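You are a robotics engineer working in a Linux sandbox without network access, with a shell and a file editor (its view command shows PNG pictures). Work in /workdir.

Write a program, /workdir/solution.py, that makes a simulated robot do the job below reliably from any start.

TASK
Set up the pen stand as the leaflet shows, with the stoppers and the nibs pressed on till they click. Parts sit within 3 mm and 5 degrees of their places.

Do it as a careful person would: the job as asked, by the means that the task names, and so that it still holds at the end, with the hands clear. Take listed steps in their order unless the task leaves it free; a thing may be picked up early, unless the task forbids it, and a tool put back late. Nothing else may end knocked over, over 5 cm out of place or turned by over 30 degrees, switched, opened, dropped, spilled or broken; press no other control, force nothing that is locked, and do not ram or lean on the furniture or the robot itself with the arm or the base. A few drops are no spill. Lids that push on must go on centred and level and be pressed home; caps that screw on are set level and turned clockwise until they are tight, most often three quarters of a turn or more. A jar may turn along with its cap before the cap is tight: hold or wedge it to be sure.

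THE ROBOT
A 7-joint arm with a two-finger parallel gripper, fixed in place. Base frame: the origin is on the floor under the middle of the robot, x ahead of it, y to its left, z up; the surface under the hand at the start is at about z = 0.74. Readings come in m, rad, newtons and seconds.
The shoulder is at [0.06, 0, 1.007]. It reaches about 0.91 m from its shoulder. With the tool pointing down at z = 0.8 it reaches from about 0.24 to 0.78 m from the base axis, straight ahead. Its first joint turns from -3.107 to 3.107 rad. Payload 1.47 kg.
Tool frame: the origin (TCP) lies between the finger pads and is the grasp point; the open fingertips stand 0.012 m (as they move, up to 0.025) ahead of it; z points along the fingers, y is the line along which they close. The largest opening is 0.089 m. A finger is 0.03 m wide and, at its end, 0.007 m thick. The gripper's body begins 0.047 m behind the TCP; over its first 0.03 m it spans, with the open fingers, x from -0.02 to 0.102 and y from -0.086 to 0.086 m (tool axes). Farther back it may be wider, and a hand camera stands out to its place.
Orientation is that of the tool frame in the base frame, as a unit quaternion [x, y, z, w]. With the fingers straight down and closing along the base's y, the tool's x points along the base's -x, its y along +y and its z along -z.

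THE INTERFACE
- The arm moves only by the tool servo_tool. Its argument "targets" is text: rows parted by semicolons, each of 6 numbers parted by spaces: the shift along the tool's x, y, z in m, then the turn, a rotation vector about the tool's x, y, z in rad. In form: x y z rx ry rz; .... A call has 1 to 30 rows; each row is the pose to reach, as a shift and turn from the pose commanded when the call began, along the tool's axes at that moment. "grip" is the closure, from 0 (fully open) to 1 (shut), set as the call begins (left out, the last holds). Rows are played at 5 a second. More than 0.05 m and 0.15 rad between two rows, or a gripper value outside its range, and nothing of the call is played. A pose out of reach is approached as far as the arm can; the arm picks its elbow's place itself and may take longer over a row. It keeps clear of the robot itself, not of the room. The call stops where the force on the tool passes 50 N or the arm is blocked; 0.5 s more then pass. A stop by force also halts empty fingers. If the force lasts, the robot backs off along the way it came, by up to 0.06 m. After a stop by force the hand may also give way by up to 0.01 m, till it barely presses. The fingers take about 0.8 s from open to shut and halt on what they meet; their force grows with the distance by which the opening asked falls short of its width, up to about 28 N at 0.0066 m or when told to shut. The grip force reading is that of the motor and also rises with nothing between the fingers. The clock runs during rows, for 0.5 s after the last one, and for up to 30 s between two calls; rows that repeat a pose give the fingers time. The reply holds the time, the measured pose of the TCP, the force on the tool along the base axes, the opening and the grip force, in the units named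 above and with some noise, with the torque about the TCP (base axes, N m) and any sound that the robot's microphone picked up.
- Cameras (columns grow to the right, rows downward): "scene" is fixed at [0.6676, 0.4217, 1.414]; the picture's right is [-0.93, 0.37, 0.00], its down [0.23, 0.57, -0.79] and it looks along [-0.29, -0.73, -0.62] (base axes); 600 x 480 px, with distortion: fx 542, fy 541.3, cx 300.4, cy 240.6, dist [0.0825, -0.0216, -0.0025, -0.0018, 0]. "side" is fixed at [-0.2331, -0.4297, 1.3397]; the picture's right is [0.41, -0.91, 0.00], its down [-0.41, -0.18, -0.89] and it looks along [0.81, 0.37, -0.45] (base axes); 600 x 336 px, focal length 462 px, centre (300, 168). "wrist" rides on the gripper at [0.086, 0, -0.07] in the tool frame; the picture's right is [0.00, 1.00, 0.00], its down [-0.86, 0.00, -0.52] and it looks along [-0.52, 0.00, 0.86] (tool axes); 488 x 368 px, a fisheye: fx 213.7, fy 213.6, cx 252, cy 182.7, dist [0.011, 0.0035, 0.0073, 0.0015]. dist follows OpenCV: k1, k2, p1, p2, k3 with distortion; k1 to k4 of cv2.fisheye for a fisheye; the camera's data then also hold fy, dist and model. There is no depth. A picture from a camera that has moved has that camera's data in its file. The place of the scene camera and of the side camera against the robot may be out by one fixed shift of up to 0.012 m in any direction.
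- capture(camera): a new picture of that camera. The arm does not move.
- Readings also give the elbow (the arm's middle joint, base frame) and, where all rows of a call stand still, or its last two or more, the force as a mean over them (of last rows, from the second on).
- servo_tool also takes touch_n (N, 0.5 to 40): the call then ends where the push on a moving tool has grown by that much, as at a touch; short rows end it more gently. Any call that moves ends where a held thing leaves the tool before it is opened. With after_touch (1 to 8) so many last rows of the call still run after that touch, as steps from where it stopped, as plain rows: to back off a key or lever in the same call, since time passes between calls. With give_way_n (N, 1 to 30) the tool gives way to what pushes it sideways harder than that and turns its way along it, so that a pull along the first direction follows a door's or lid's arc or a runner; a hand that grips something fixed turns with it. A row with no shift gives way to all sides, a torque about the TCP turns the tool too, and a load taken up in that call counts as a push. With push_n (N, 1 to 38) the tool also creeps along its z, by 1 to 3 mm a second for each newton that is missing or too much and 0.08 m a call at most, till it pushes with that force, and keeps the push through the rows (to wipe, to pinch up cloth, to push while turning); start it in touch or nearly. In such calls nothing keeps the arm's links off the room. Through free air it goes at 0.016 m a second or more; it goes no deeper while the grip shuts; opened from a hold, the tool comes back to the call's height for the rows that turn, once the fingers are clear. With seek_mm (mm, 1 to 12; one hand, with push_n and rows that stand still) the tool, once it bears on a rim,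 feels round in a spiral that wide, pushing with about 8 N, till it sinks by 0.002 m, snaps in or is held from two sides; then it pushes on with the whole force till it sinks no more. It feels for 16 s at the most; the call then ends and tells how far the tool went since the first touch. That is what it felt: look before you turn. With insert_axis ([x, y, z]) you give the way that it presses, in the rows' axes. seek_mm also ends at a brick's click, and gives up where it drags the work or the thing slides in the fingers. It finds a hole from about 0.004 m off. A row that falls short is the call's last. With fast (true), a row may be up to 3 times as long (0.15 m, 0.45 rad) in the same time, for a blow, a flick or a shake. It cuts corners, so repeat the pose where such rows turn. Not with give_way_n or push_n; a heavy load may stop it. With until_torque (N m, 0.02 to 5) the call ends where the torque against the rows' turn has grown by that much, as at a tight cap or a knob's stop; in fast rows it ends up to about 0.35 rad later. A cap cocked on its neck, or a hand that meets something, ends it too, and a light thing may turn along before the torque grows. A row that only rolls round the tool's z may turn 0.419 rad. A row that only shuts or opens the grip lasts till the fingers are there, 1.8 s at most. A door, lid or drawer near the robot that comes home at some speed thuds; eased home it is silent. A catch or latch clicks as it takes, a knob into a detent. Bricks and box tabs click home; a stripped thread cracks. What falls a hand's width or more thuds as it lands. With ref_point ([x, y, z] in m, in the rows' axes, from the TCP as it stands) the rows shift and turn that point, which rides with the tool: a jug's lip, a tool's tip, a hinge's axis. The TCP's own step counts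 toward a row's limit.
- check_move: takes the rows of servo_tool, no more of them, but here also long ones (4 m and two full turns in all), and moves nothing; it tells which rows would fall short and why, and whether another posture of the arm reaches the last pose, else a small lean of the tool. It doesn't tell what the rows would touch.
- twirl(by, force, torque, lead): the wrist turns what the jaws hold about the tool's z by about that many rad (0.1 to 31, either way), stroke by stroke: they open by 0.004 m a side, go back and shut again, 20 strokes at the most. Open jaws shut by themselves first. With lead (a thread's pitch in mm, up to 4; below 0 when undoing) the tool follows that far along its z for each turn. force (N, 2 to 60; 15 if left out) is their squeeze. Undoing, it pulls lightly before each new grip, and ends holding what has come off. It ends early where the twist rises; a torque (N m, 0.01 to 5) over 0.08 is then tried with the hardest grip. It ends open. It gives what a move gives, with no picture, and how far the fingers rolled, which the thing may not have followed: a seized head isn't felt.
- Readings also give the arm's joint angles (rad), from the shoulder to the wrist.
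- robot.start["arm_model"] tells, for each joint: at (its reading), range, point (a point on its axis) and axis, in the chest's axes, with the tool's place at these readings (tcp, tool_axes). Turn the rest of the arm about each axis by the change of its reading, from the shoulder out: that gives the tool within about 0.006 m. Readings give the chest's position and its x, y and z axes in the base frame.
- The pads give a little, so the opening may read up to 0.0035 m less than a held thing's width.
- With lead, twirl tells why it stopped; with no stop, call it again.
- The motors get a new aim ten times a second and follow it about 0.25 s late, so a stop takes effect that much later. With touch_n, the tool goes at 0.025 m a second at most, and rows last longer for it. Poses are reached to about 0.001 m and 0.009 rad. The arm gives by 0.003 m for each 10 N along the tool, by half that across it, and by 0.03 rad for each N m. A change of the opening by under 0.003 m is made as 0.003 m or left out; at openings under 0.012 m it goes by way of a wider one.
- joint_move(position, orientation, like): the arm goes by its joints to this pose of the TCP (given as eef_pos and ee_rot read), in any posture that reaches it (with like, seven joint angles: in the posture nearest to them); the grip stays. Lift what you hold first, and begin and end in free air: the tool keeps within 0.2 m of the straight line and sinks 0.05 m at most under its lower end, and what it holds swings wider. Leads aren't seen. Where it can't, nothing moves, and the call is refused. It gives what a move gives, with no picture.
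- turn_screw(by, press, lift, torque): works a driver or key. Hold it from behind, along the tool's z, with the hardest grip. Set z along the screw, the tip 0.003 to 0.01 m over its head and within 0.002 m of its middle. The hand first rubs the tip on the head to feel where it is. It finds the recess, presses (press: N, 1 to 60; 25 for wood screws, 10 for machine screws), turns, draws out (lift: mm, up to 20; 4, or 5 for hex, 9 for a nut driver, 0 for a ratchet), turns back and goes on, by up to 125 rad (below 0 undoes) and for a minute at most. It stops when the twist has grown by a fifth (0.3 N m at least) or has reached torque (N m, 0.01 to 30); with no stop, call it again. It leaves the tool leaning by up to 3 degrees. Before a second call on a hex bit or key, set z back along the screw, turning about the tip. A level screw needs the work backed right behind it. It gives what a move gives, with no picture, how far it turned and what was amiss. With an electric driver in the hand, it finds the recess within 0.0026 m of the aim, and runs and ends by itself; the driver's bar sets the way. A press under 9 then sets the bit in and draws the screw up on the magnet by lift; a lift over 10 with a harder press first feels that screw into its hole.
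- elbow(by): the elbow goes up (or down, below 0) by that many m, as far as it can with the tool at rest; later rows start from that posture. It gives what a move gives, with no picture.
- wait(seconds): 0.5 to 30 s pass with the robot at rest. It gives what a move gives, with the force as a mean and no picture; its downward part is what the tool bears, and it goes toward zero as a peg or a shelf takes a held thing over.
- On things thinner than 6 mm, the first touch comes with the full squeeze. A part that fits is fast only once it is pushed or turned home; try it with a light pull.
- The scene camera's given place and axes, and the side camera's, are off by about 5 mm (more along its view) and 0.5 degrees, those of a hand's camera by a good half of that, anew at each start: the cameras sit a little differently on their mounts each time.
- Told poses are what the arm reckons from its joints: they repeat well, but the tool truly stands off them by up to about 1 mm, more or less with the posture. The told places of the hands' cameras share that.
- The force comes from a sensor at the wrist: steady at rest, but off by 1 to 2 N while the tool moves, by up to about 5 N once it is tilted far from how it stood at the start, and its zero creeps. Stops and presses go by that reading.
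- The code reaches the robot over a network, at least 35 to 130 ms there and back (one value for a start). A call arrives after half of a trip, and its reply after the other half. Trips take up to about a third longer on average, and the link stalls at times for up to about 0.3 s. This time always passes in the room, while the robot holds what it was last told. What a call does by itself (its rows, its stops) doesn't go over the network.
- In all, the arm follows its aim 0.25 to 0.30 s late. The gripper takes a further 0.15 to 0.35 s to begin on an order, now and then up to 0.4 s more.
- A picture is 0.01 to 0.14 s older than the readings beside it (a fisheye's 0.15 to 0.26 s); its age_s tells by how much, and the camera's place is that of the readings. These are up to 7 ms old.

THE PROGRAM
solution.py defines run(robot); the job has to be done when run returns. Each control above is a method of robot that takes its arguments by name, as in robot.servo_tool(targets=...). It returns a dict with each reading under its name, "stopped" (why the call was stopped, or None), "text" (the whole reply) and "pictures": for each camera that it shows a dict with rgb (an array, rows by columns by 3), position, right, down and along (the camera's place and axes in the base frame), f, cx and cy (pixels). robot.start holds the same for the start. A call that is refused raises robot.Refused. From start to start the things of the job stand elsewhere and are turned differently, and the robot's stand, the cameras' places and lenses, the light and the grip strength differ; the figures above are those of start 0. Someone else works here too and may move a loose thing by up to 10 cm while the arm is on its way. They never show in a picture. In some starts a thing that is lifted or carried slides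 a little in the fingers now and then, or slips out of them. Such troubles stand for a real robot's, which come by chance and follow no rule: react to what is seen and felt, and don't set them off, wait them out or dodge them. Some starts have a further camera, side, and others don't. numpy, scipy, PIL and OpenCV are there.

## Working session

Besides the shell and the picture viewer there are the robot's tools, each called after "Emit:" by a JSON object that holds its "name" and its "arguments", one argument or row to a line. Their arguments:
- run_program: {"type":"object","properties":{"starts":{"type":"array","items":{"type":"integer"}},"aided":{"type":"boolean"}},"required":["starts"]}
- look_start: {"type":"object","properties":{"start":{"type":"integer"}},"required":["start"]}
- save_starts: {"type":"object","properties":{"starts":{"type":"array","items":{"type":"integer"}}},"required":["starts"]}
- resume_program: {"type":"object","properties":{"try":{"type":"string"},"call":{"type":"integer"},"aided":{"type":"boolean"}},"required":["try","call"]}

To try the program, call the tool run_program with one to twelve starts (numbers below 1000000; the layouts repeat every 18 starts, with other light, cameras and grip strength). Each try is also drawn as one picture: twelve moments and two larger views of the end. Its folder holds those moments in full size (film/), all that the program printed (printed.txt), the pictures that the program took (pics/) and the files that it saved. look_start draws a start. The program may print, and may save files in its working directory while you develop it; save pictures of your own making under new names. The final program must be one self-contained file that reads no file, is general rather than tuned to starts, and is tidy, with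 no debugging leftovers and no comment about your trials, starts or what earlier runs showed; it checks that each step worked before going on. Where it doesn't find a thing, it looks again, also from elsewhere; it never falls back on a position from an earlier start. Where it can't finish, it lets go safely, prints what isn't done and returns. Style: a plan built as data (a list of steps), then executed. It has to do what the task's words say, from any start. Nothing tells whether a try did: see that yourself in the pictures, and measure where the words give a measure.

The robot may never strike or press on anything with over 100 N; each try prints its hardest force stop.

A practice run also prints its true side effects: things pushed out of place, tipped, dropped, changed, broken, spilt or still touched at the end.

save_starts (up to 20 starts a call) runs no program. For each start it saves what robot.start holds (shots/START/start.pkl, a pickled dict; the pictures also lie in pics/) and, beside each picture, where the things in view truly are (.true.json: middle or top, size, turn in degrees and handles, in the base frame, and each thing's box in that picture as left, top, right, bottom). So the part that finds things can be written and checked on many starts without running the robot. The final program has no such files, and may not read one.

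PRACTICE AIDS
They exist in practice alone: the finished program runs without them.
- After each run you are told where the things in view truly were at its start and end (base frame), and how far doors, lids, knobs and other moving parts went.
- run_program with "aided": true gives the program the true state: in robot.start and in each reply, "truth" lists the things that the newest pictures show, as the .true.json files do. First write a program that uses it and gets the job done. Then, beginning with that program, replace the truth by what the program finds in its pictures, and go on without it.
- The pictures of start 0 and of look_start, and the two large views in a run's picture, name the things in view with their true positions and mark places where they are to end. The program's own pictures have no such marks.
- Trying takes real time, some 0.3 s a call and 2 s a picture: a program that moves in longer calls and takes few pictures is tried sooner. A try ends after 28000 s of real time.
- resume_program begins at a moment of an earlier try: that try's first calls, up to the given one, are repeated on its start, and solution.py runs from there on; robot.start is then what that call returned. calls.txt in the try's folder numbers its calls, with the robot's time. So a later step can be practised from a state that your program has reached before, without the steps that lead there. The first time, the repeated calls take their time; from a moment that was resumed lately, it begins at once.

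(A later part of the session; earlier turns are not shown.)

```bash
cd /workdir && cat src/25_find.py src/27_scene.py
```

```text
# -------------------------------------------------------------- finding things

STOCK = {'inkwell': 2, 'stopper': 2, 'black holder': 1, 'red holder': 1, 'nib': 2}
REST_TILTS = {'inkwell': (0, 76, 90, 180), 'stopper': (0, 51, 113, 180), 'black holder': (89,), 'red holder': (89,),
              'nib': (90,)}
TELLTALE = {'inkwell': WHITE, 'stopper': BRASS, 'black holder': BLACK, 'red holder': RED, 'nib': BRASS}
# The contrasts with what lies behind it at which a part begins to show and at which it shows plainly.
CONTRASTS = {'inkwell': (0, 0.35), 'stopper': (0, 0.35), 'black holder': (-0.3, 0.1), 'red holder': (-0.1, 0.2), 'nib': (0, 0.2)}
WORKSPACE = np.array([(0.22, -0.42), (1.0, 0.66)])
SURE = 0.34
# How well a thing's colours suit its pixels, how much better than what lies behind it,
# how much these pixels stand out from those round them, and how many they are.
Colours = namedtuple('Colours', 'suits contrast novelty pixels')
HALF_TURN = Pose(R=turn(np.pi * Z))
LONG_REACHES, SHORT_REACHES = (5, 3, 2, 1.5), (3, 2, 1.5, 1.5)
FLAT = ([0.01, 0.01, 1e-5, 1e-4, 1e-4, 0.1], np.eye(3))
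NEARLY_FLAT = ([0.01, 0.01, 3e-4, 2e-3, 2e-3, 0.1], np.eye(3))
NUDGES = [Pose(side * way * far, turn(yaw * DEG * Z)) for far, yaw in ((10 * MM, 0), (15 * MM, 3), (15 * MM, -3))
          for way in (X, Y) for side in (-1, 1)]


def floor_at(points, things):
    """The height of the flat top under each point."""
    height = np.full(points.shape[:-1], TABLE_Z)
    for thing in things:
        if thing.kind in ('board', 'base', 'block'):
            box, local = thing.solids[thing.kind == 'base'], thing.pose.local(points)
            over = (np.abs(local[..., :2]) < box.high[:2]).all(-1)
            height = np.where(over, np.maximum(height, thing.pose.p[2] + box.high[2]), height)
    return height


def resting(kind, middle, tilt, bearing, floor):
    """A part at rest with its middle over a point, its top leaning by tilt towards the bearing."""
    part = Thing(kind, Pose(R=turn(bearing * Z) @ turn(tilt * Y) @ turn(90 * DEG * Z)))
    radii, heights = part.solids[0].rz.T
    lowest = np.min(heights * np.cos(tilt) - radii * abs(np.sin(tilt)))
    part.pose = Pose([*(middle[:2] - part.middle[:2]), floor - lowest], part.pose.R)
    return part


def leeway(part, shift=3 * MM):
    """How far a part at rest may be from where it is thought to be, as fit() takes it."""
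    if part.standing:
        return [shift, shift, 2e-4, 2e-3, 2e-3, 0.05 if part.kind == 'nib' else 1e-4], np.eye(3)
    across = unit(np.cross(Z, part.pose.axis))
    height, tip = (0.05 * MM, 1e-3) if part.kind in RACK else (1 * MM, 0.03)
    return [shift, shift, height, 1e-3, tip, 0.1], np.stack([np.cross(across, Z), across, Z], 1)


def seat_leeway(part):
    """A pen holder has play in its socket, and a nib rides on it."""
    shift, lean = {'nib': (1, 0.02), 'black holder': (0.5, 0.02), 'red holder': (0.5, 0.02)}.get(part.kind, (1, 2e-3))
    return [shift * MM, shift * MM, 2e-4, lean, lean, 0.05 if part.kind == 'nib' else 1e-4], np.eye(3)


def nudges_of(part):
    """Small moves, in its own frame, from which to fit a part anew."""
    if part.standing:
        return [Pose(way * 2.5 * MM) for way in ring_of(4)]
    middle, up = part.pose.local(part.middle), Z @ part.pose.R
    across = unit(np.cross(up, Z))
    if 'holder' in part.kind:
        return [Pose((along * Z + aside * across) * MM) for along in (0, -3, 3) for aside in (0, -2.5, 2.5)][1:]
    if part.kind == 'nib':
        shifts, turns = (0, -4, 4), [turn(swing * DEG * up) @ spin for swing in (0, 180) for spin in SPINS[::18]]
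    else:
        shifts, turns = (0, -2.5, 2.5, -5, 5), [turn(tip * DEG * across) for tip in (0, -14, 14)]
    return [Pose(middle + along * MM * Z, R) @ Pose(-middle) for along in shifts for R in turns][1:]


def search_face(views, kind, places, height):
    """The best of the places (x, y, yaw) for a thing that shows a large face of one stuff."""
    box = MODELS[kind][kind in ('board', 'base')]
    span = box.high - box.low
    shares = grid(np.linspace(0, 1, 6), np.linspace(0, 1, 6))
    rim = shares[(np.abs(shares - 0.5) == 0.5).any(1)]
    across = [0, 2] if kind == 'leaflet' else [0, 1]
    probes = np.tile(box.high, (len(shares) + len(rim), 1))
    probes[:, across] = box.low[across] + np.vstack([8 * MM + shares * (span[across] - 16 * MM),
                                                     -10 * MM + rim * (span[across] + 20 * MM)])
    probes = box.frame(probes) + height * Z
    weights = np.r_[np.full(len(shares), 1 / len(shares)), np.full(len(rim), -1 / len(rim))]
    grounds = [stuff for stuff in (GREEN, LEATHER) if stuff != box.stuff]
    maps = [(view.matches[..., box.stuff] - view.matches[..., grounds].max(-1)) * view.clear for view in views]

    def merit(places):
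        c, s = np.cos(places[:, 2:]), np.sin(places[:, 2:])
        points = np.stack([places[:, :1] + c * probes[:, 0] - s * probes[:, 1],
                           places[:, 1:2] + s * probes[:, 0] + c * probes[:, 1], 0 * c + probes[:, 2]], -1)
        return sum(image[view.cells(points)] for view, image in zip(views, maps)) @ weights / len(views)

    merits = merit(places)
    places = np.array([places[np.argmax(merits - 9 * (places[:, 2] != yaw))] for yaw in np.unique(places[:, 2])])
    for step, keep in ((10 * MM, 12), (5 * MM, 4), (2.5 * MM, 2)):
        best = places[np.argsort(-merit(places))[:keep]]
        places = (best[:, None] + grid(*[np.arange(-2, 3)] * 3) * (step, step, 6 * step)).reshape(-1, 3)
    merits = merit(places)
    x, y, yaw = places[merits.argmax()]
    return Thing(kind, Pose((x, y, height), turn(yaw * Z))) if merits.max() > 0.25 else None


def refit(thing, views, others, sigma, nudges, reaches=LONG_REACHES, enough=0.8, margin=0.03):
    """Fit the thing from its pose and from nudged ones, and keep the best. Returns the share of edges found."""
    start, best, first = thing.pose, (-1, thing.pose), -1
    for nudge in (Pose(), *nudges):
        thing.pose = start @ nudge
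        share = fit(views, [thing], [sigma], [t for t in others if t is not thing], reaches)[0]
        if share > max(best[0], first + margin):
            best = share, thing.pose
        first = share if first < 0 else first
        if share > enough:
            break
    share, thing.pose = best
    return share


class Patch:
    """The pixels round a ball in one view, with how much better each stuff suits them than what lies behind."""

    def __init__(self, view, middle, radius, others, across=36):
        self.view, self.eye = view, view.pose.p
        reach = view.focal[0] * 1.15 * radius / max(norm(middle - self.eye), 1.5 * radius)
        self.step = max(1, int(2 * reach / across))
        offsets = np.arange(-int(reach / self.step) - 1, int(reach / self.step) + 2) * self.step
        self.width = len(offsets)
        pixels = np.round(view.project(middle)).astype(int) + grid(offsets, offsets)
        self.rays = view.rays(pixels)
        self.depth, behind = cast([*others, view.hand], self.eye, self.rays)
        columns, rows = np.clip(pixels, 0, view.size - 1).T
        self.open = view.inside(pixels, 2)
        self.rgb, self.matches = view.rgb[rows, columns].reshape(self.width, -1, 3), view.matches[rows, columns]
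        before = np.where(behind == PAPER, 0.85, self.matches[np.arange(len(pixels)), behind])
        self.gains = (self.matches - before[:, None]) * self.open[:, None]

    def cover(self, thing):
        """The pixels that the thing would fill, and with what."""
        depth, stuff = cast([thing], self.eye, self.rays)
        k = np.flatnonzero((stuff != GREEN) & (depth < self.depth + 1 * MM) & self.open)
        return k, stuff[k]

    def novelty(self, k):
        """For these pixels: how much they differ from their surroundings, from 0 to 1."""
        mask = np.isin(np.arange(self.width ** 2), k).reshape(self.width, -1).astype(np.uint8)
        mask = cv2.dilate(mask, np.ones((3, 3)), iterations=1 + (self.step == 1))
        filled = cv2.inpaint(self.rgb.astype(np.uint8), mask, 2, cv2.INPAINT_TELEA).astype(np.float32)
        return np.clip(norm((tones(filled) - tones(self.rgb)) / (0.1, 0.2, 0.3)).ravel()[k] - 0.5, 0, 1)

    def slid(self, thing, shifts):
        """The gain in pixels for the thing moved by each of the shifts."""
        k, stuff = self.cover(thing)
        moves = np.round((self.view.project(thing.middle + shifts) - self.view.project(thing.middle)) / self.step).astype(int)
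        i, j = (np.clip(a + b[:, None], 0, self.width - 1) for a, b in zip(np.divmod(k, self.width), moves.T))
        return self.gains[i * self.width + j, stuff].sum(1) * self.step ** 2


def colour_check(thing, views, others):
    """What the pixels that the thing would fill say about it."""
    total, count = np.zeros(3), 0
    for view in views:
        if view.inside(view.project(thing.middle), -20):
            patch = Patch(view, thing.middle, 1.1 * thing.radius, [t for t in others if t is not thing], 60)
            k, stuff = patch.cover(thing)
            total += np.sum([patch.matches[k, stuff], patch.gains[k, stuff], patch.novelty(k)], 1) * patch.step ** 2
            count += len(k) * patch.step ** 2
    return Colours(*total / max(count, 1), count)


def table_top(views):
    """The outline of the table's top, as far as it shows."""
    points = grid(*(np.arange(a - 0.1, b + 0.1, 0.01) for a, b in WORKSPACE.T), [TABLE_Z])
    votes = np.array([(view.matches[..., GREEN][view.cells(points)] > 0.9, view.clear[view.cells(points)]) for view in views])
    green = (votes[:, 0] & votes[:, 1]).sum(0) > 0.6 * votes[:, 1].sum(0)
    green = cv2.morphologyEx(green.reshape(len(np.unique(points[:, 0])), -1).astype(np.uint8), cv2.MORPH_OPEN, np.ones((3, 3)))
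    return cv2.convexHull(points[green.ravel() > 0, :2].astype(np.float32))


def within(outline, points):
    """How far the points lie inside a convex outline."""
    corners = outline.reshape(-1, 2)
    inward = unit(np.roll(corners, -1, 0) - corners) @ [(0, 1), (-1, 0)]
    return (points[:, :2] @ inward.T - dot(corners, inward)).min(1)


def peaks(points, level, apart, count):
    """The points of the highest levels, each some way from the others."""
    order, found = np.argsort(-level)[:np.sum(level > 0.03)], []
    while len(order) and len(found) < count:
        found.append(points[order[0]])
        order = order[norm(points[order] - found[-1]) > apart]
    return np.reshape(found, (-1, 3))


def spots(views, kind, things, table, count):
    """Places where the pictures show a part's colour and the known things don't account for it."""
    radius = MODELS[kind][0].high[0]
    cell = min(radius / 2, 4 * MM)
    board = next(t for t in things if t.kind == 'board')
    axes = [np.arange(max(a, c - 0.4), min(b, c + 0.4), cell) for (a, b), c in zip(WORKSPACE.T, board.pose.p)]
    points = grid(*axes, [TABLE_Z])
    points[:, 2] = floor_at(points, things) + 0.85 * radius
    possible = within(table, points) > 0
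    weights = np.where(np.abs((np.abs(board.pose.local(points)) - board.solids[0].high)[:, :2].max(1)) < 7 * MM, 0.3, 1)
    for leaflet in (t for t in things if t.kind == 'leaflet'):
        possible &= (np.abs(leaflet.pose.local(points)[:, :2] - (0, 0.2)) > (0.22, 0.2)).any(1)
    gain, seen = np.zeros(len(points)), np.zeros(len(points))
    for view in views:
        cells = view.cells(points)
        matches, clear = view.matches[cells], view.clear[cells]
        k = np.flatnonzero(possible & clear & (matches[:, TELLTALE[kind]] > 0.5))
        lines = points[k] - view.pose.p
        depth, behind = cast(things, view.pose.p, unit(lines))
        known = np.where(behind == PAPER, 0.9, np.maximum(matches[k, behind], matches[k, WOOD]))
        gain[k] += np.maximum(matches[k, TELLTALE[kind]] - known, 0) * (depth > norm(lines))
        seen += clear
    level = gaussian_filter((weights * gain / (seen + 0.5)).reshape(len(axes[0]), -1), max(radius / 2, 4 * MM) / cell).ravel()
    return peaks(points, level, 25 * MM, count)


def apartness(part, others):
    """1 for a part that lies clear of the fixtures, down to 0 for one that would be sunk in one of them."""
    skin = part.pose(part.solids[0].skin(3 * MM))
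    sunk = np.any([t.distance(skin) < -2 * MM for t in others if t.kind in ('board', 'base', 'block')], 0)
    return np.clip(1.2 - 6 * sunk.mean(), 0, 1)


def nearest_views(views, point):
    return sorted((view for view in views if view.clear[view.cells(point)]), key=lambda view: norm(view.pose.p - point))[:4]


def part_guesses(views, kind, things, table, count):
    """For each spot, the poses at rest that suit the pictures best; the things may grow in number between the spots."""
    shifts = grid(*[np.linspace(-10, 10, 11) * MM] * 2, [0])
    for spot in spots(views, kind, things, table, count):
        patches = [Patch(view, spot, Thing(kind, Pose()).radius + 10 * MM, things, 48) for view in nearest_views(views, spot)]
        rivals = []
        for floor in np.unique(floor_at(spot + ring_of(8) * 15 * MM, things)):
            borne = (floor_at((spot + shifts)[:, None] + ring_of(4) * 3 * MM, things) == floor).any(1)
            for tilt in REST_TILTS[kind]:
                guesses = []
                for bearing in np.arange(0, 360, 15 if tilt % 180 else 360):
                    part = resting(kind, spot, tilt * DEG, bearing * DEG, floor)
                    gains = borne * sum(patch.slid(part, shifts) for patch in patches)
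                    guesses.append((gains.max(), Thing(kind, part.pose.shifted(shifts[gains.argmax()]))))
                guesses.sort(key=lambda guess: -guess[0])
                rivals += guesses[:1] + [g for g in guesses if angle(g[1].pose.axis, guesses[0][1].pose.axis) > 0.8][:1]
        rivals.sort(key=lambda rival: -rival[0])
        yield [part for gain, part in rivals[:8] if gain >= 0.6 * rivals[0][0]] or [rivals[0][1]]


def surprises(view, things, table):
    """For each pixel on the table: the depth of what is known there, and how much better each stuff suits it than that."""
    pixels = np.stack(np.meshgrid(*(np.arange(0.5, n, 2) for n in view.size)), -1)
    rays = view.rays(pixels).reshape(-1, 3)
    depth, behind = cast(things, view.pose.p, rays)
    depth[within(table, view.pose.p + depth[:, None] * rays) < 0] = 0
    depth, behind = (image.reshape(pixels.shape[:2]).repeat(2, 0).repeat(2, 1)[:view.size[1], :view.size[0]]
                     for image in (depth, behind))
    known = np.take_along_axis(view.matches, behind[..., None], -1)
    return depth, view.matches - np.where(behind[..., None] == PAPER, 0.85, known)


def rod_guesses(views, kind, things, table, count):
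    """Poses for a pen holder that lies or leans anywhere: lines through the places where the pictures agree on its colours."""
    cell, board = 4 * MM, next(t for t in things if t.kind == 'board')
    axes = [*(c + np.arange(-0.36, 0.36, cell) for c in board.pose.p[:2]), TABLE_Z + np.arange(4 * MM, 0.165, cell)]
    points, shape = grid(*axes).astype(np.float32), tuple(map(len, axes))
    votes, seen = np.zeros((2, len(points))), np.zeros(len(points))
    for view in views:
        depth, gains = surprises(view, things, table)
        cells = view.cells(points)
        shown = view.clear[cells] & (depth[cells] > norm(points - view.pose.p))
        votes += [cv2.morphologyEx(gains[..., stuff].clip(0), cv2.MORPH_CLOSE, np.ones((4, 4)))[cells] * shown
                  for stuff in (TELLTALE[kind], BRASS)]
        seen += shown
    levels = [gaussian_filter(level, 0.7) - gaussian_filter(level, (3, 3, 0))
              for level in (votes * (seen > 2) / (seen + 1.5)).reshape(2, *shape)]
    shafts, ferrules = (peaks(points, level.ravel(), 5 * MM, most) for level, most in zip(levels, (300, 60)))
    lines = (ferrules[:, None] - shafts).reshape(-1, 3)
    apt = np.abs(norm(lines) - 0.07) < 0.04
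    ways, starts = unit(lines[apt]), ferrules.repeat(len(shafts), 0)[apt]
    steps = np.arange(-32, 7) * cell
    where = np.moveaxis((starts[:, None] + steps[:, None] * ways[:, None] - points[0]) / cell, -1, 0)
    shaft, ferrule = (map_coordinates(level, where, order=1).cumsum(1) for level in levels)
    merits = (shaft[:, 26:-5] - shaft[:, :-31]).clip(0) * (0.2 + ferrule[:, 31:] - ferrule[:, 26:-5])
    feet, merits = starts + (steps[merits.argmax(1), None] + cell / 2) * ways, merits.max(1)
    merits[np.minimum(feet, feet + 0.125 * ways)[:, 2] < TABLE_Z] = 0
    for _ in range(count):
        if len(merits) and merits.max() > 0.1:
            k = merits.argmax()
            merits[(norm(feet - feet[k]) < 25 * MM) & (ways @ ways[k] > 0.95)] = 0
            rod = Thing(kind, Pose(feet[k], turn(between(Z, ways[k]))))
            nudges = [Pose(2.5 * MM * way) for way in ring_of(4)]
            refit(rod, nearest_views(views, rod.middle), things, ([3 * MM] * 3 + [0.05] * 3, np.eye(3)), nudges, SHORT_REACHES)
            yield [sunk(rod, things)]


def sunk(rod, things):
    """The pen holder as it comes to rest on the flat tops, where that is about as it is seen."""
    heights, radii = np.arange(0, 121, 2) * MM, rod.solids[0].rz[1:7]
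    poses = [Pose(rod.middle, turn(tip * DEG * unit(np.cross(Z, rod.pose.axis)))) @ rod.pose.shifted(-rod.middle)
             for tip in np.arange(-7, 7.1, 0.25)]
    spines = np.array([pose(heights[:, None] * Z) for pose in poses])
    lifts = (floor_at(spines, things) - spines[..., 2] + np.sin(rod.pose.tilt) * np.interp(heights, *radii.T[::-1])).max(1)
    k = lifts.argmin()
    return Thing(rod.kind, poses[k].shifted(lifts[k] * Z)) if 0 < k < len(poses) - 1 and abs(lifts[k]) < 4 * MM else rod


def make_out(rivals, views, others):
    """How sure it is that one of these guesses at a part is right, and that part, fitted to the pictures."""
    views = nearest_views(views, rivals[0].middle)
    if len(views) < 2:
        return 0, None
    part = likeliest(rivals, views, others)

    def plainness():
        colours = colour_check(part, views, others)
        return apartness(part, others) * np.sqrt(colours.suits) * np.interp(colours.contrast, CONTRASTS[part.kind], (0, 1))

    return (confirm(part, views, others) * plainness(), part) if plainness() > 0.1 else (0, None)


def likeliest(rivals, views, others):
    """Fit rival guesses at one part; returns the one that accounts for most in the pictures."""
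    def merit(part):
        edges = fit(views, [part], [leeway(part)], others, SHORT_REACHES)[0]
        colours = colour_check(part, views, others)
        return colours.contrast * colours.pixels * edges * apartness(part, others)

    return max(rivals, key=merit)


def confirm(part, views, others, seated=False, nudges=()):
    """Fit a part where it is expected; returns how sure it is that the part is there, from 0 to 1."""
    others = [thing for thing in others if thing is not part]
    sigma, nudges = (seat_leeway(part), nudges) if seated else (leeway(part), nudges_of(part))
    if part.kind == 'nib' and not part.standing:
        part.pose, nudges = likeliest([Thing('nib', part.pose @ n) for n in (Pose(), *nudges)], views, others).pose, ()
    edges = refit(part, views, others, sigma, nudges, SHORT_REACHES)
    colours = colour_check(part, views, others)
    return edges * np.sqrt(colours.suits) * colours.novelty * np.clip(1 + seated * colours.contrast, 0, 1)


def confirm_racked(part, views, others):
    """Like confirm(), for a part on the block; one that has fallen back into its place there may lean."""
    sure = confirm(part, views, others)
    if not 0.1 < sure < 0.5:
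        return sure
    leans = [Pose(R=turn(lean * DEG * way)) for lean in ((9, 18) if part.kind == 'nib' else (2, 4)) for way in ring_of(10)]
    refit(part, views, others, leeway(part), leans, SHORT_REACHES, margin=0.08)
    return confirm(part, views, others)


def follow_slide(part, view, others, pads, swings):
    """Fit a held part, which may have slid down between the pads or swung about them; says if it shows well enough."""
    down, pivot, hinge = -Z @ part.pose.R, part.pose.local(pads.p), pads.R[:, 1] @ part.pose.R
    moves = [(by, 0) for by in (2.5, 5, 7.5, 10)] + [(by, tip) for by in (0, 4) for tip in (8, -8, 16, -16) if swings]
    nudges = [Pose(pivot + by * MM * down, turn(tip * DEG * hinge)) @ Pose(-pivot) for by, tip in moves]
    across = unit(np.cross(pads.R[:, 1], Z))
    sigma = [0.25 * MM, 0.25 * MM, 1 * MM, 0.002, 0.02 if swings else 0.002, 0.002]
    axes = np.stack([across, np.cross(Z, across), Z], 1)
    return refit(part, [view], others, (sigma, axes), nudges, SHORT_REACHES, enough=0.75, margin=0.15) > 0.4


class Trouble(Exception):
    """Something did not go as planned."""


def find_board(views):
    places = grid(*(np.arange(a, b, 0.025) for a, b in WORKSPACE.T), np.arange(0, 180, 15) * DEG)
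    return search_face(views, 'board', places, TABLE_Z)


def find_fixtures(views):
    """The board, the base, the block and the leaflet. Fitting them also shows how the camera sits on its mount."""
    board = find_board(views)
    if not board:
        raise Trouble('the board is not in sight')
    level = TABLE_Z + 10 * MM
    offsets = np.arange(-0.3, 0.3, 0.02)
    places = grid(board.pose.p[0] + offsets, board.pose.p[1] + offsets, np.arange(0, 180, 15) * DEG)
    base, block = (search_face(views, kind, places, level) for kind in ('base', 'block'))
    if not (base and block):
        raise Trouble('the base or the block is not in sight')
    base = max((base, Thing('base', base.pose @ HALF_TURN)), key=lambda t: colour_check(t, views, [board, block]).suits)
    fit(views, [board, base], [FLAT, FLAT], [block], (8, 5, 3, 2), mount_sigma=[4 * MM] * 3 + [0.008] * 3)
    refit(block, views, [board, base], FLAT, NUDGES)
    shares = fit(views, [board, base, block], [FLAT, NEARLY_FLAT, FLAT], (), (2, 1.5, 1.5),
                 mount_sigma=[2 * MM] * 3 + [0.004] * 3)
    if shares[1] < 0.5:
        raise Trouble('the base is not seen clearly')
    yaw, back, aside = grid(np.arange(0, 360, 10) * DEG, np.arange(0.16, 0.45, 0.03), np.arange(-0.2, 0.21, 0.04)).T
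    places = np.stack([board.pose.p[0] - np.sin(yaw) * back + np.cos(yaw) * aside,
                       board.pose.p[1] + np.cos(yaw) * back + np.sin(yaw) * aside, yaw], 1)
    leaflet = search_face(views, 'leaflet', places, TABLE_Z)
    if leaflet:
        refit(leaflet, views, [board, base, block], FLAT, NUDGES, enough=0.95)
    return [thing for thing in (board, base, block, leaflet) if thing]


class Scene:
    """What is where: all things but the one in the hand, and which of them sit in the plan's places."""

    def __init__(self, plan, views, in_hand=None, refuted=()):
        self.views, self.things, self.refuted = views, find_fixtures(views), refuted
        self.table = table_top(views)
        self.placed = {'base': self.get('base')}
        for step in plan:
            if step.on in self.placed:
                part = Thing(step.kind, self.seat(step))
                riders = [Thing(s.kind, part.pose @ Pose(np.array(s.at) * MM)) for s in plan if s.on == step.name]
                facings = [Pose(R=R) for R in SPINS[9::9] if step.kind == 'nib']
                sure = confirm(part, views, self.things + riders, True, facings)
                if sure > 0.27 and self.is_home(part, step):
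                    self.place(part, step)
        wanted = {kind: count - sum(t.kind == kind for t in self.things) - (kind == in_hand) for kind, count in STOCK.items()}
        racked = self.racked(wanted)
        self.things += [part for _, part in racked]
        self.complete = all([self.find_loose(kind, wanted[kind], [r for r in racked if r[1].kind == kind]) for kind in STOCK])

    def get(self, kind):
        return next(thing for thing in self.things if thing.kind == kind)

    def without(self, *things):
        return [thing for thing in self.things if thing not in things]

    def loose(self, kind):
        return [thing for thing in self.things if thing.kind == kind and thing not in self.placed.values()]

    def seat(self, step):
        return Pose(self.placed[step.on].pose(np.array(step.at) * MM), self.placed['base'].pose.R)

    def is_home(self, part, step):
        seat = self.seat(step)
        return norm(part.pose.p - seat.p) < 3 * MM and angle(part.pose.axis, seat.axis) < 5 * DEG

    def place(self, part, step):
        self.things.append(part)
        self.placed[step.name] = part

    def trust(self, part):
        """Less than 1 where a close look has already failed to find a part."""
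        return 0.85 ** sum(norm(place - part.middle) < 20 * MM for place in self.refuted)

    def racked(self, wanted):
        """The parts on the block, each with how sure that is; they also tell which way round the block stands."""
        block, choices = self.get('block'), []
        for pose in (block.pose, block.pose @ HALF_TURN):
            parts = [Thing(kind, pose @ Pose(np.array(place) * MM)) for kind in RACK if wanted[kind] for place in RACK[kind]]
            found = [(confirm_racked(part, self.views, self.things + parts) * self.trust(part), part) for part in parts]
            choices.append([(sure, part) for sure, part in found if sure > 0.3])
        return max(choices, key=lambda found: sum(sure for sure, _ in found))

    def find_loose(self, kind, count, found):
        """Keep the likeliest `count` parts of a kind, looking beyond those found if need be; says if all are there."""
        guesses = rod_guesses if 'holder' in kind else part_guesses
        for rivals in guesses(self.views, kind, self.things, self.table, count + 4) if len(found) < count else ():
            sure, part = make_out(rivals, self.views, self.things)
            sure = sure and sure * self.trust(part)
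            if sure > 0.32 and count == 1:
                found.append((sure, part))
            elif sure > 0.32 and all(norm(part.middle - other.middle) > 1.5 * part.solids[0].high[0] for _, other in found):
                found.append((sure, part))
                self.things.append(part)
            if sum(sure > 0.55 for sure, _ in found) >= count:
                break
        parts = [part for _, part in sorted(found, key=lambda entry: -entry[0])]
        self.things = self.without(*parts) + parts[:count]
        return len(found) >= count
```

```bash
cd /workdir && cat src/30_arm.py src/40_plan.py
```

```text
# ------------------------------------------------------------------- the arm

SHOULDER = np.array([0.06, 0, 1.007])
UPPER_ARM, FOREARM, FOREARM_DROOP = 0.2977, 0.3512, 12.75 * DEG
WRIST_BACK, WRIST_ASIDE = 0.2468, 0.076
ROLL_LIMIT = 2.85
CAMERA = Pose((0.086, 0, -0.0695), np.stack([Y, turn(-31.1 * DEG * Y) @ -X, turn(-31.1 * DEG * Y) @ Z], 1))


def posture(p, z):
    """The arm with its elbow up, for TCP places p and tool directions z (any number).

    Returns the elbow, the wrist centre, the direction from that towards the
    tool's axis, and how far inside its reach the arm is (below 0: outside).
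    A straight wrist counts as out of reach, as the arm flips over there.
    """
    flange = p - WRIST_BACK * z
    wrist = flange - WRIST_ASIDE * unit((flange - SHOULDER) * (1, 1, 0))
    for _ in range(5):
        line = wrist - SHOULDER
        span, out = norm(line), unit(line * (1, 1, 0))
        lift = np.arcsin(line[..., 2] / span) + np.arccos(
            np.clip((span ** 2 + UPPER_ARM ** 2 - FOREARM ** 2) / (2 * span * UPPER_ARM), -1, 1))
        elbow = SHOULDER + UPPER_ARM * (np.cos(lift)[..., None] * out + np.sin(lift)[..., None] * Z)
        slope = np.arcsin(unit(wrist - elbow)[..., 2]) - FOREARM_DROOP
        forearm = np.cos(slope)[..., None] * out + np.sin(slope)[..., None] * Z
        outward = np.cross(z, np.cross(Z, out))
        bend = dot(forearm, outward)
        aside = unit(square_to(forearm, z) + outward * np.maximum(0.1 - bend, 0)[..., None])
        wrist = flange - WRIST_ASIDE * aside
    line = wrist - SHOULDER
    kink = np.hypot(np.maximum(bend, 0), dot(z, np.cross(Z, out))) + 1.5 * np.minimum(bend, 0)
    slack = np.min([UPPER_ARM + FOREARM - 0.009 - norm(line), norm(line[..., :2]) - 0.15,
                    0.1 * (2.35 - angle(forearm, z)), 0.1 * (kink - 0.25)], 0)
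    return elbow, wrist, aside, slack


def slack_of(poses):
    return posture(np.array([pose.p for pose in poses]), np.array([pose.axis for pose in poses]))[3]


def roll_of(p, R):
    """The last joint's angle for tool poses, and how far inside its reach the arm is."""
    _, _, aside, slack = posture(p, R[..., 2])
    return np.arctan2(-dot(aside, R[..., 1]), dot(aside, R[..., 0])), slack


def tool_axes(p, z, roll):
    aside = posture(p, z)[2]
    x = np.cos(roll)[..., None] * aside + np.sin(roll)[..., None] * np.cross(z, aside)
    return np.stack([x, np.cross(z, x), z], -1)


def sweep(a, b, step=0.036, swing=0.11):
    """Tool poses from a to b on a straight line; the last joint never passes its stop."""
    rolls = [roll_of(e.p, e.R)[0] for e in (a, b)]
    count = int(max(norm(b.p - a.p) / step, (abs(rolls[1] - rolls[0]) + angle(a.axis, b.axis)) / swing)) + 1
    while True:
        t = np.linspace(0, 1, count + 1)
        p, z = a.p + t[:, None] * (b.p - a.p), unit(a.axis + t[:, None] * (b.axis - a.axis))
        R = tool_axes(p, z, rolls[0] + t * (rolls[1] - rolls[0]))
        if norm(turn_of(R[:-1].transpose(0, 2, 1) @ R[1:])).max() < 1.15 * swing or count > 150:
            return [Pose(*e) for e in zip(p[1:], R[1:])]
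        count += 1 + count // 4


def slide(a, b, step):
    """Tool poses from a to a nearby b."""
    by = turn_of(b.R @ a.R.T)
    count = int(max(norm(b.p - a.p) / step, norm(by) / 0.1)) + 1
    return [Pose(a.p + t * (b.p - a.p), turn(t * by) @ a.R) for t in np.linspace(0, 1, count + 1)[1:]]


class Arm:
    """The robot's controls, in terms of poses."""

    def __init__(self, robot):
        self.robot, self.camera = robot, Camera()
        self.sightings, self.sounds = [], []
        self.read(robot.start)

    def read(self, reply):
        self.tool = Pose(reply['eef_pos'], Rotation.from_quat(reply['ee_rot']).as_matrix())
        self.force, self.gap = np.array(reply['ft_force']), reply['finger_gap']
        self.elbow, self.joints, self.stopped = np.array(reply['elbow']), reply['joint angles'], reply['stopped']
        self.sounds += [line for line in reply['text'].splitlines() if line.startswith('heard')]

    @property
    def touched(self):
        return 'changed by as much' in (self.stopped or '')

    @property
    def heard_click(self):
        return any(word in sound for sound in self.sounds for word in ('snap', 'click'))

    def follow(self, poses, rest=1, **options):
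        """Play the poses; says whether all of them were played."""
        poses = poses + poses[-1:] * rest
        for k in range(0, len(poses), 30):
            rows = [self.tool.inverse() @ pose for pose in poses[k:k + 30]]
            text = '; '.join(' '.join(f'{v:.5f}' for v in (*row.p, *turn_of(row.R))) for row in rows)
            self.read(self.robot.servo_tool(targets=text, **options))
            left = self.tool.inverse() @ poses[k:k + 30][-1]
            if not self.stopped and (norm(left.p) > 9 * MM or norm(turn_of(left.R)) > 4 * DEG):
                self.stopped = 'it fell short of its aim'
            if self.stopped:
                return False
        return True

    def raise_elbow(self):
        """The elbow drifts aside and down as the hand rolls; the paths are planned with it up."""
        if norm(self.elbow - posture(self.tool.p, self.tool.axis)[0]) > 0.04:
            self.read(self.robot.elbow(by=0.2))

    @property
    def twisted(self):
        """The arm is not in the posture that the paths are planned for."""
        roll = roll_of(self.tool.p, self.tool.R)[0]
        return abs(self.joints[4]) > 2.3 or self.joints[5] < -0.3 or abs(self.joints[6] - roll) > 2.2

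    def untwist(self):
        """Rise, and go by the joints to the arm's usual posture."""
        self.follow(slide(self.tool, self.tool.shifted(max(1.03 - self.tool.p[2], 0) * Z), 0.02))
        bearing = heading(self.tool.p - SHOULDER)
        p = SHOULDER + turn(bearing * Z) @ (0.4, 0, 0.09)
        quaternion = Rotation.from_matrix(tool_axes(p, -Z, np.array(0))).as_quat()
        self.read(self.robot.joint_move(position=p.tolist(), orientation=quaternion.tolist(),
                                        like=[float(bearing), -0.19, 0, 1.9, 0, 1.43, 0]))

    def open_to(self, gap):
        self.follow([self.tool], rest=0, grip=float(np.clip(1 - gap / FULL_GAP, 0, 1)))

    def look(self):
        """A picture from the wrist, in the frame in which the TCP is told."""
        picture = self.robot.capture(camera='wrist')['pictures']['wrist']
        axes = Rotation.from_matrix(np.stack([picture[k] for k in ('right', 'down', 'along')], 1)).as_matrix()
        self.sightings.append((self.tool.R, picture['position'] - self.tool(CAMERA.p)))
        rows = np.vstack([np.hstack([R, np.eye(3)]) for R, _ in self.sightings])
        apart = np.linalg.solve(rows.T @ rows + np.diag([0.5, 0.5, 0.5, 0.05, 0.05, 0.05]),
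                                rows.T @ np.concatenate([d for _, d in self.sightings]))
        return View(picture, Pose(picture['position'] - apart[3:], axes), self.camera, self.tool, self.gap)


# ------------------------------------------------------- choosing grasps and paths

# Where a part may be gripped: from and to which height, its width there, how far the fingertips may
# reach past the middle of that stretch, best first (all in mm), whether it is taken by its two ends,
# and the least share of the stretch that the pads must cover.
Grip = namedtuple('Grip', 'low high width depths ends cover', defaults=[False, 0.45])
KNOB = Grip(17.2, 26.4, 14.8, (8.5, 6, 3.5, 11.5))
SHAFT = (Grip(104.3, 120.6, 12.2, (10, 7, 4.5, 3, 2)), Grip(76, 92, 11.2, (4.5, 2.5)), Grip(46, 62, 10, (4, 2.5)),
         Grip(6, 22, 8.8, (3.5, 2)))
WAIST = (Grip(72, 96, 11.2, (7, 4.5, 3.8, 10), cover=0.85),)
GRIPS = {'inkwell': (Grip(17.4, 31, 41.6, (7, 4.5, 2, 10)), Grip(0, 33, 33, (8, 5.5, 3, 11), True)),
         'stopper': (KNOB, Grip(7, 10.2, 29.2, (7, 4.5, 2, 10))),
         'black holder': SHAFT, 'red holder': SHAFT,
         'nib': (Grip(6, 18, 8, (4.5, 2.8, 2, 1.2, 7.5)), Grip(14, 24, 8, (2.8, 1.5)), Grip(0, 38, 38, (3.1,), True))}
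# A part that lies goes straight to its place only in a grip in which it does not swing.
STEADY_GRIPS = {'black holder': WAIST, 'red holder': WAIST, 'nib': GRIPS['nib'][:2]}
PRESS_GRIPS = {'stopper': (KNOB,), 'nib': (Grip(21, 31, 7.6, (5.5, 3, 8.5)),)}
Hold = namedtuple('Hold', 'cost pose width')
Transfer = namedtuple('Transfer', 'cost hold pick place goal')
LIFT = 45 * MM
SPINS = turn(np.arange(0, 360, 5)[:, None] * DEG * Z)


@lru_cache(maxsize=None)
def hand_points(*gaps):
    """Points on the hand at these openings, in the tool frame, and the room that each of them is to keep."""
    groups = [(box.skin(8 * MM), 4 * MM) for box in PALM[:1] + FITTINGS] + [(PALM[1].skin(14 * MM), 6 * MM)]
    for gap in gaps:
        boxes = fingers(gap)
        groups += [(box.skin(5.5 * MM), 0) for box in boxes[:4]] + [(box.skin(9 * MM), 2 * MM) for box in boxes[4:]]
    return np.vstack([points for points, _ in groups]), np.concatenate([np.full(len(p), room) for p, room in groups])


@lru_cache(maxsize=None)
def hand_corners(gap):
    return np.vstack([box.skin(0.02) for box in fingers(gap)[:2]] + [box.skin(1) for box in fingers(gap)[2:] + PALM + FITTINGS])


def distances(points, things, within):
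    """How far the points are from the table and the things, as far as that is less than `within`."""
    least = points[..., 2] - TABLE_Z
    for thing in things:
        near = norm(points - thing.middle) < thing.radius + within
        if near.any():
            least[near] = np.minimum(least[near], thing.distance(points[near]) - 4 * MM * (thing.kind == 'leaflet'))
    return least


def clearance(tools, gaps, things, load=None):
    """For each tool pose, how near the hand, the arm and the points of a load come to the table or a thing."""
    points, room = hand_points(*(round(gap, 3) for gap in gaps))
    if load is not None:
        points, room = np.vstack([points, load]), np.r_[room, np.zeros(len(load))]
    p, R = np.array([tool.p for tool in tools]), np.array([tool.R for tool in tools])
    elbow, wrist, _, _ = posture(p, R[..., 2])
    links = np.stack([p - WRIST_BACK * R[..., 2], wrist, 0.7 * wrist + 0.3 * elbow, 0.4 * wrist + 0.6 * elbow], 1)
    points = np.concatenate([points @ R.transpose(0, 2, 1) + p[:, None], links], 1)
    room = np.r_[room, [0.065] * 4]
    return np.minimum((distances(points, things, room + 0.02) - room).min(1), 0.02)


def opening_at(tool, width, things):
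    """How crowded a grip at this pose is, as a cost, and how far the fingers can open round it."""
    for extra, play in ((0, 12 * MM), (2.5, 6 * MM)):
        room = clearance([tool], (width, width + play), things)[0]
        if room > 0.5 * MM:
            room = min(room, *clearance([tool.shifted(up * LIFT * Z) for up in (0.4, 1)], (width, width + play), things))
        if room > 0.5 * MM:
            return extra + 3 * max(0, 1 - room / (6 * MM)) ** 2, width + play
    return np.inf, width + play


@lru_cache(maxsize=None)
def holds_of(kind, grips):
    """The ways to hold a part; a hold's pose is that of the part in the tool frame."""
    part, holds = Thing(kind, Pose()), []
    for rank, grip in enumerate(grips):
        width = grip.width * MM
        tip, stretch = tip_of(width), np.linspace(grip.low, grip.high, 9)[:, None] * MM * Z
        turns = [turn(pitch * DEG * Y) @ np.diag([1, -1, -1]) for pitch in range(-162, 163, 6)]
        for R in [turn(side * 90 * DEG * X) for side in (-1, 1)] if grip.ends else turns:
            for aside, depth in grid((0, -5, 5, -10, 10, -13, 13), grip.depths):
                pose = Pose(np.array([aside * MM, 0, tip - depth * MM]) - stretch[4] @ R, R.T)
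                x, _, z = pose(stretch).T
                covered = np.mean((np.abs(x) < 13.5 * MM) & (z < tip - 1 * MM))
                if covered > grip.cover and part.distance(pose.local(hand_points(width + 2 * MM)[0])).min() > 0.6 * MM:
                    cost = abs(aside) / 12 + abs(depth - grip.depths[0]) / 8 + 1.5 * max(3.5 - depth, 0) + 3 * (1 - covered)
                    holds.append(Hold(cost + 2 * rank, pose, width))
    return holds


def lean_cost(lean):
    return lean / (25 * DEG) + (lean / (36 * DEG)) ** 3


def ranked(holds, *poses):
    """The holds, best first, each with the least that it can cost with the part at these poses."""
    pitches = np.array([angle(hold.pose.axis, -Z) for hold in holds])
    least = np.array([hold.cost for hold in holds]) + sum(lean_cost(np.abs(pose.tilt - pitches)) for pose in poses)
    return [(least[k], holds[k]) for k in np.argsort(least)]


class Leg:
    """The tool poses that put a hold on a part at a pose, one for each spin about its axis, with their costs."""

    def __init__(self, pose, hold, things):
        self.things, self.width, self.known = things, hold.width, {}
        back = hold.pose.inverse()
        self.p, self.R = pose(SPINS @ back.p), pose.R @ SPINS @ back.R
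        self.lean, self.slant = angle(self.R[..., 2], -Z), np.abs(self.R[:, 2, 1])
        self.corners = hand_corners(hold.width + 6 * MM) @ self.R.transpose(0, 2, 1) + self.p[:, None]
        self.fit = np.flatnonzero((self.corners[..., 2].min(1) > TABLE_Z) & (self.slant < 0.6) & (self.lean < 93 * DEG))

    @cached_property
    def costs(self):
        costs = np.full(len(SPINS), np.inf)
        k = self.fit[distances(self.corners[self.fit], self.things, 0.01).min(1) > 0.5 * MM]
        if len(k):
            strains = strain(self.p[k] + np.outer((0, LIFT), Z)[:, None], self.R[k]).sum(0)
            costs[k] = strains + lean_cost(self.lean[k]) + 10 * self.slant[k]
        return costs

    def tool(self, k):
        return Pose(self.p[k], self.R[k])

    def crowding(self, k):
        if k not in self.known:
            self.known[k] = opening_at(self.tool(k), self.width, self.things)[0]
        return self.known[k]


def strain(p, R):
    """A cost that grows towards the limits of the arm, and is infinite beyond them."""
    roll, slack = roll_of(p, R)
    cost = 0.03 * np.abs(roll) + np.clip((np.abs(roll) - 2.5) / 0.35, 0, 1) ** 2 + np.clip(1 - slack / 0.03, 0, 1) ** 2
    return np.where((slack > 0) & (np.abs(roll) < ROLL_LIMIT), cost, np.inf)


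def cheapest(legs, extra=0.0, limit=np.inf):
    """The spin that suits all these legs best: its cost and its index."""
    costs, best, covered = sum(leg.costs for leg in legs) + extra, (limit, None), set()
    for k in np.argsort(costs):
        if costs[k] + 0.1 >= best[0]:
            break
        if k not in covered:
            cost = costs[k] + sum(leg.crowding(k) for leg in legs)
            best = (cost, k) if cost < best[0] else best
            covered.update(range(k - 2, k + 3) if np.isfinite(cost) else ())
    return best


def plan_transfer(part, grips, goals, things, keep_facing=False):
    """The best way to take a part to one of the goals (cost, pose), or None."""
    best, impatience = Transfer(np.inf, *[None] * 4), 0
    for least, hold in ranked(holds_of(part.kind, grips), part.pose, goals[0][1]) if goals else ():
        impatience += 0.04 * bool(best.hold)
        if least + goals[0][0] + impatience >= best.cost:
            break
        pick, first = Leg(part.pose, hold, things), Leg(goals[0][1], hold, things)
        if not (len(pick.fit) and len(first.fit)) or len(goals) == 1 and np.isinf(first.costs).all():
            continue
        pick_cost, i = cheapest([pick], hold.cost, best.cost)
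        for goal_cost, goal in goals if i is not None else ():
            place = first if goal is goals[0][1] else Leg(goal, hold, things)
            cost, j = cheapest([place], pick_cost + goal_cost + 5 * keep_facing, best.cost)
            if j is not None:
                best = Transfer(cost, hold, pick.tool(i), place.tool(j), goal)
            cost, j = cheapest([pick, place], hold.cost + goal_cost, best.cost) if keep_facing else (0, None)
            if j is not None:
                best = Transfer(cost, hold, pick.tool(j), place.tool(j), goal)
    return best if best.hold else None


def plan_press(part, things):
    """A hold for pressing a part that sits in its place, and the tool's pose for it. A nib is taken by its blade's edges."""
    best = Transfer(np.inf, *[None] * 4)
    for least, hold in ranked(holds_of(part.kind, PRESS_GRIPS[part.kind]), part.pose):
        if least >= best.cost:
            break
        leg = Leg(part.pose, hold, things)
        askew = 1 - np.abs(leg.R[..., 1] @ part.pose.R[:, 0])
        cost, k = cheapest([leg], hold.cost + 12 * askew * (part.kind == 'nib'), best.cost)
        if k is not None:
            best = Transfer(cost, hold, leg.tool(k), leg.tool(k), part.pose)
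    return best if best.hold else None


def free_places(scene, part, tilt, count=4):
    """Goals (cost, pose) for putting a part down at a tilt, with room round it and within easy reach."""
    things = scene.without(part)
    points = grid(np.arange(0.3, 0.7, 0.015), scene.get('board').pose.p[1] + np.arange(-0.3, 0.3, 0.015), [TABLE_Z])
    floors = floor_at(points[:, None] + np.vstack([0 * Z, ring_of(10)]) * (part.radius + 5 * MM), things)
    points[:, 2] = floors[:, 0]
    room = np.min([t.distance(points + 20 * MM * Z) for t in things if t.kind != 'board'], 0) - part.radius
    costs = (3 * np.clip(1 - room / 0.06, 0, 1) ** 2 + 8 * np.abs(norm(points[:, :2]) - 0.5) + 2 * norm(points - part.middle)
             + 0.5 * (points[:, 2] == TABLE_Z))
    costs[(np.ptp(floors, axis=1) > 1 * MM) | (points[:, 2] > TABLE_Z + 15 * MM) | (room < 8 * MM)
          | (within(scene.table, points) < part.radius + 0.04)] = np.inf
    goals = []
    for _ in range(count):
        k = costs.argmin()
        if np.isfinite(costs[k]):
            for swing in (0, -0.8, 0.8, -1.6, 1.6) if tilt else (0,):
                pose = resting(part.kind, points[k], tilt * DEG, heading(points[k]) + swing, points[k, 2]).pose
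                goals.append((costs[k] + 0.3 * abs(swing), pose))
        costs[norm(points - points[k]) < 0.05] = np.inf
    return goals


def route(a, b, gap, things, load=None):
    """Tool poses from a to b that the arm reaches and that keep clear of the things.

    The way is as low and as straight as that allows, and a load is carried at half the pace.
    """
    pace = 0.036 if load is None else 0.018
    need = min(0.012, *(clearance([a, b], [gap], things, load) - 1 * MM))
    slack = min(0, *slack_of([a, b])) - 4 * MM
    detours = grid((0, 0.012, 0.025, 0.05, 0.08, 0.12, 0.17, 0.23), (0, 0.07), (0, 1))
    for rise, inward, upright in sorted(detours, key=lambda detour: detour @ (1, 1.2, 0.03)):
        stops = [a]
        for end in (a, b):
            p = np.r_[end.p[:2] - inward * unit(end.p[:2]), max(a.p[2], b.p[2]) + rise]
            stops.append(Pose(p, tool_axes(p, -Z if upright else end.axis, roll_of(end.p, end.R)[0])))
        legs = [(c, d) for c, d in zip(stops, stops[1:] + [b]) if norm(d.p - c.p) + norm(turn_of(c.R.T @ d.R)) > 1e-3]
        fine = [b] + [pose for leg in legs for pose in sweep(*leg, step=0.012, swing=0.07)]
        if slack_of(fine).min() > slack and clearance(fine, [gap], things, load).min() >= need:
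            return [pose for leg in legs for pose in (*sweep(*leg, step=pace), leg[1])] or [b]
    raise Trouble('there is no clear way for the hand')
```

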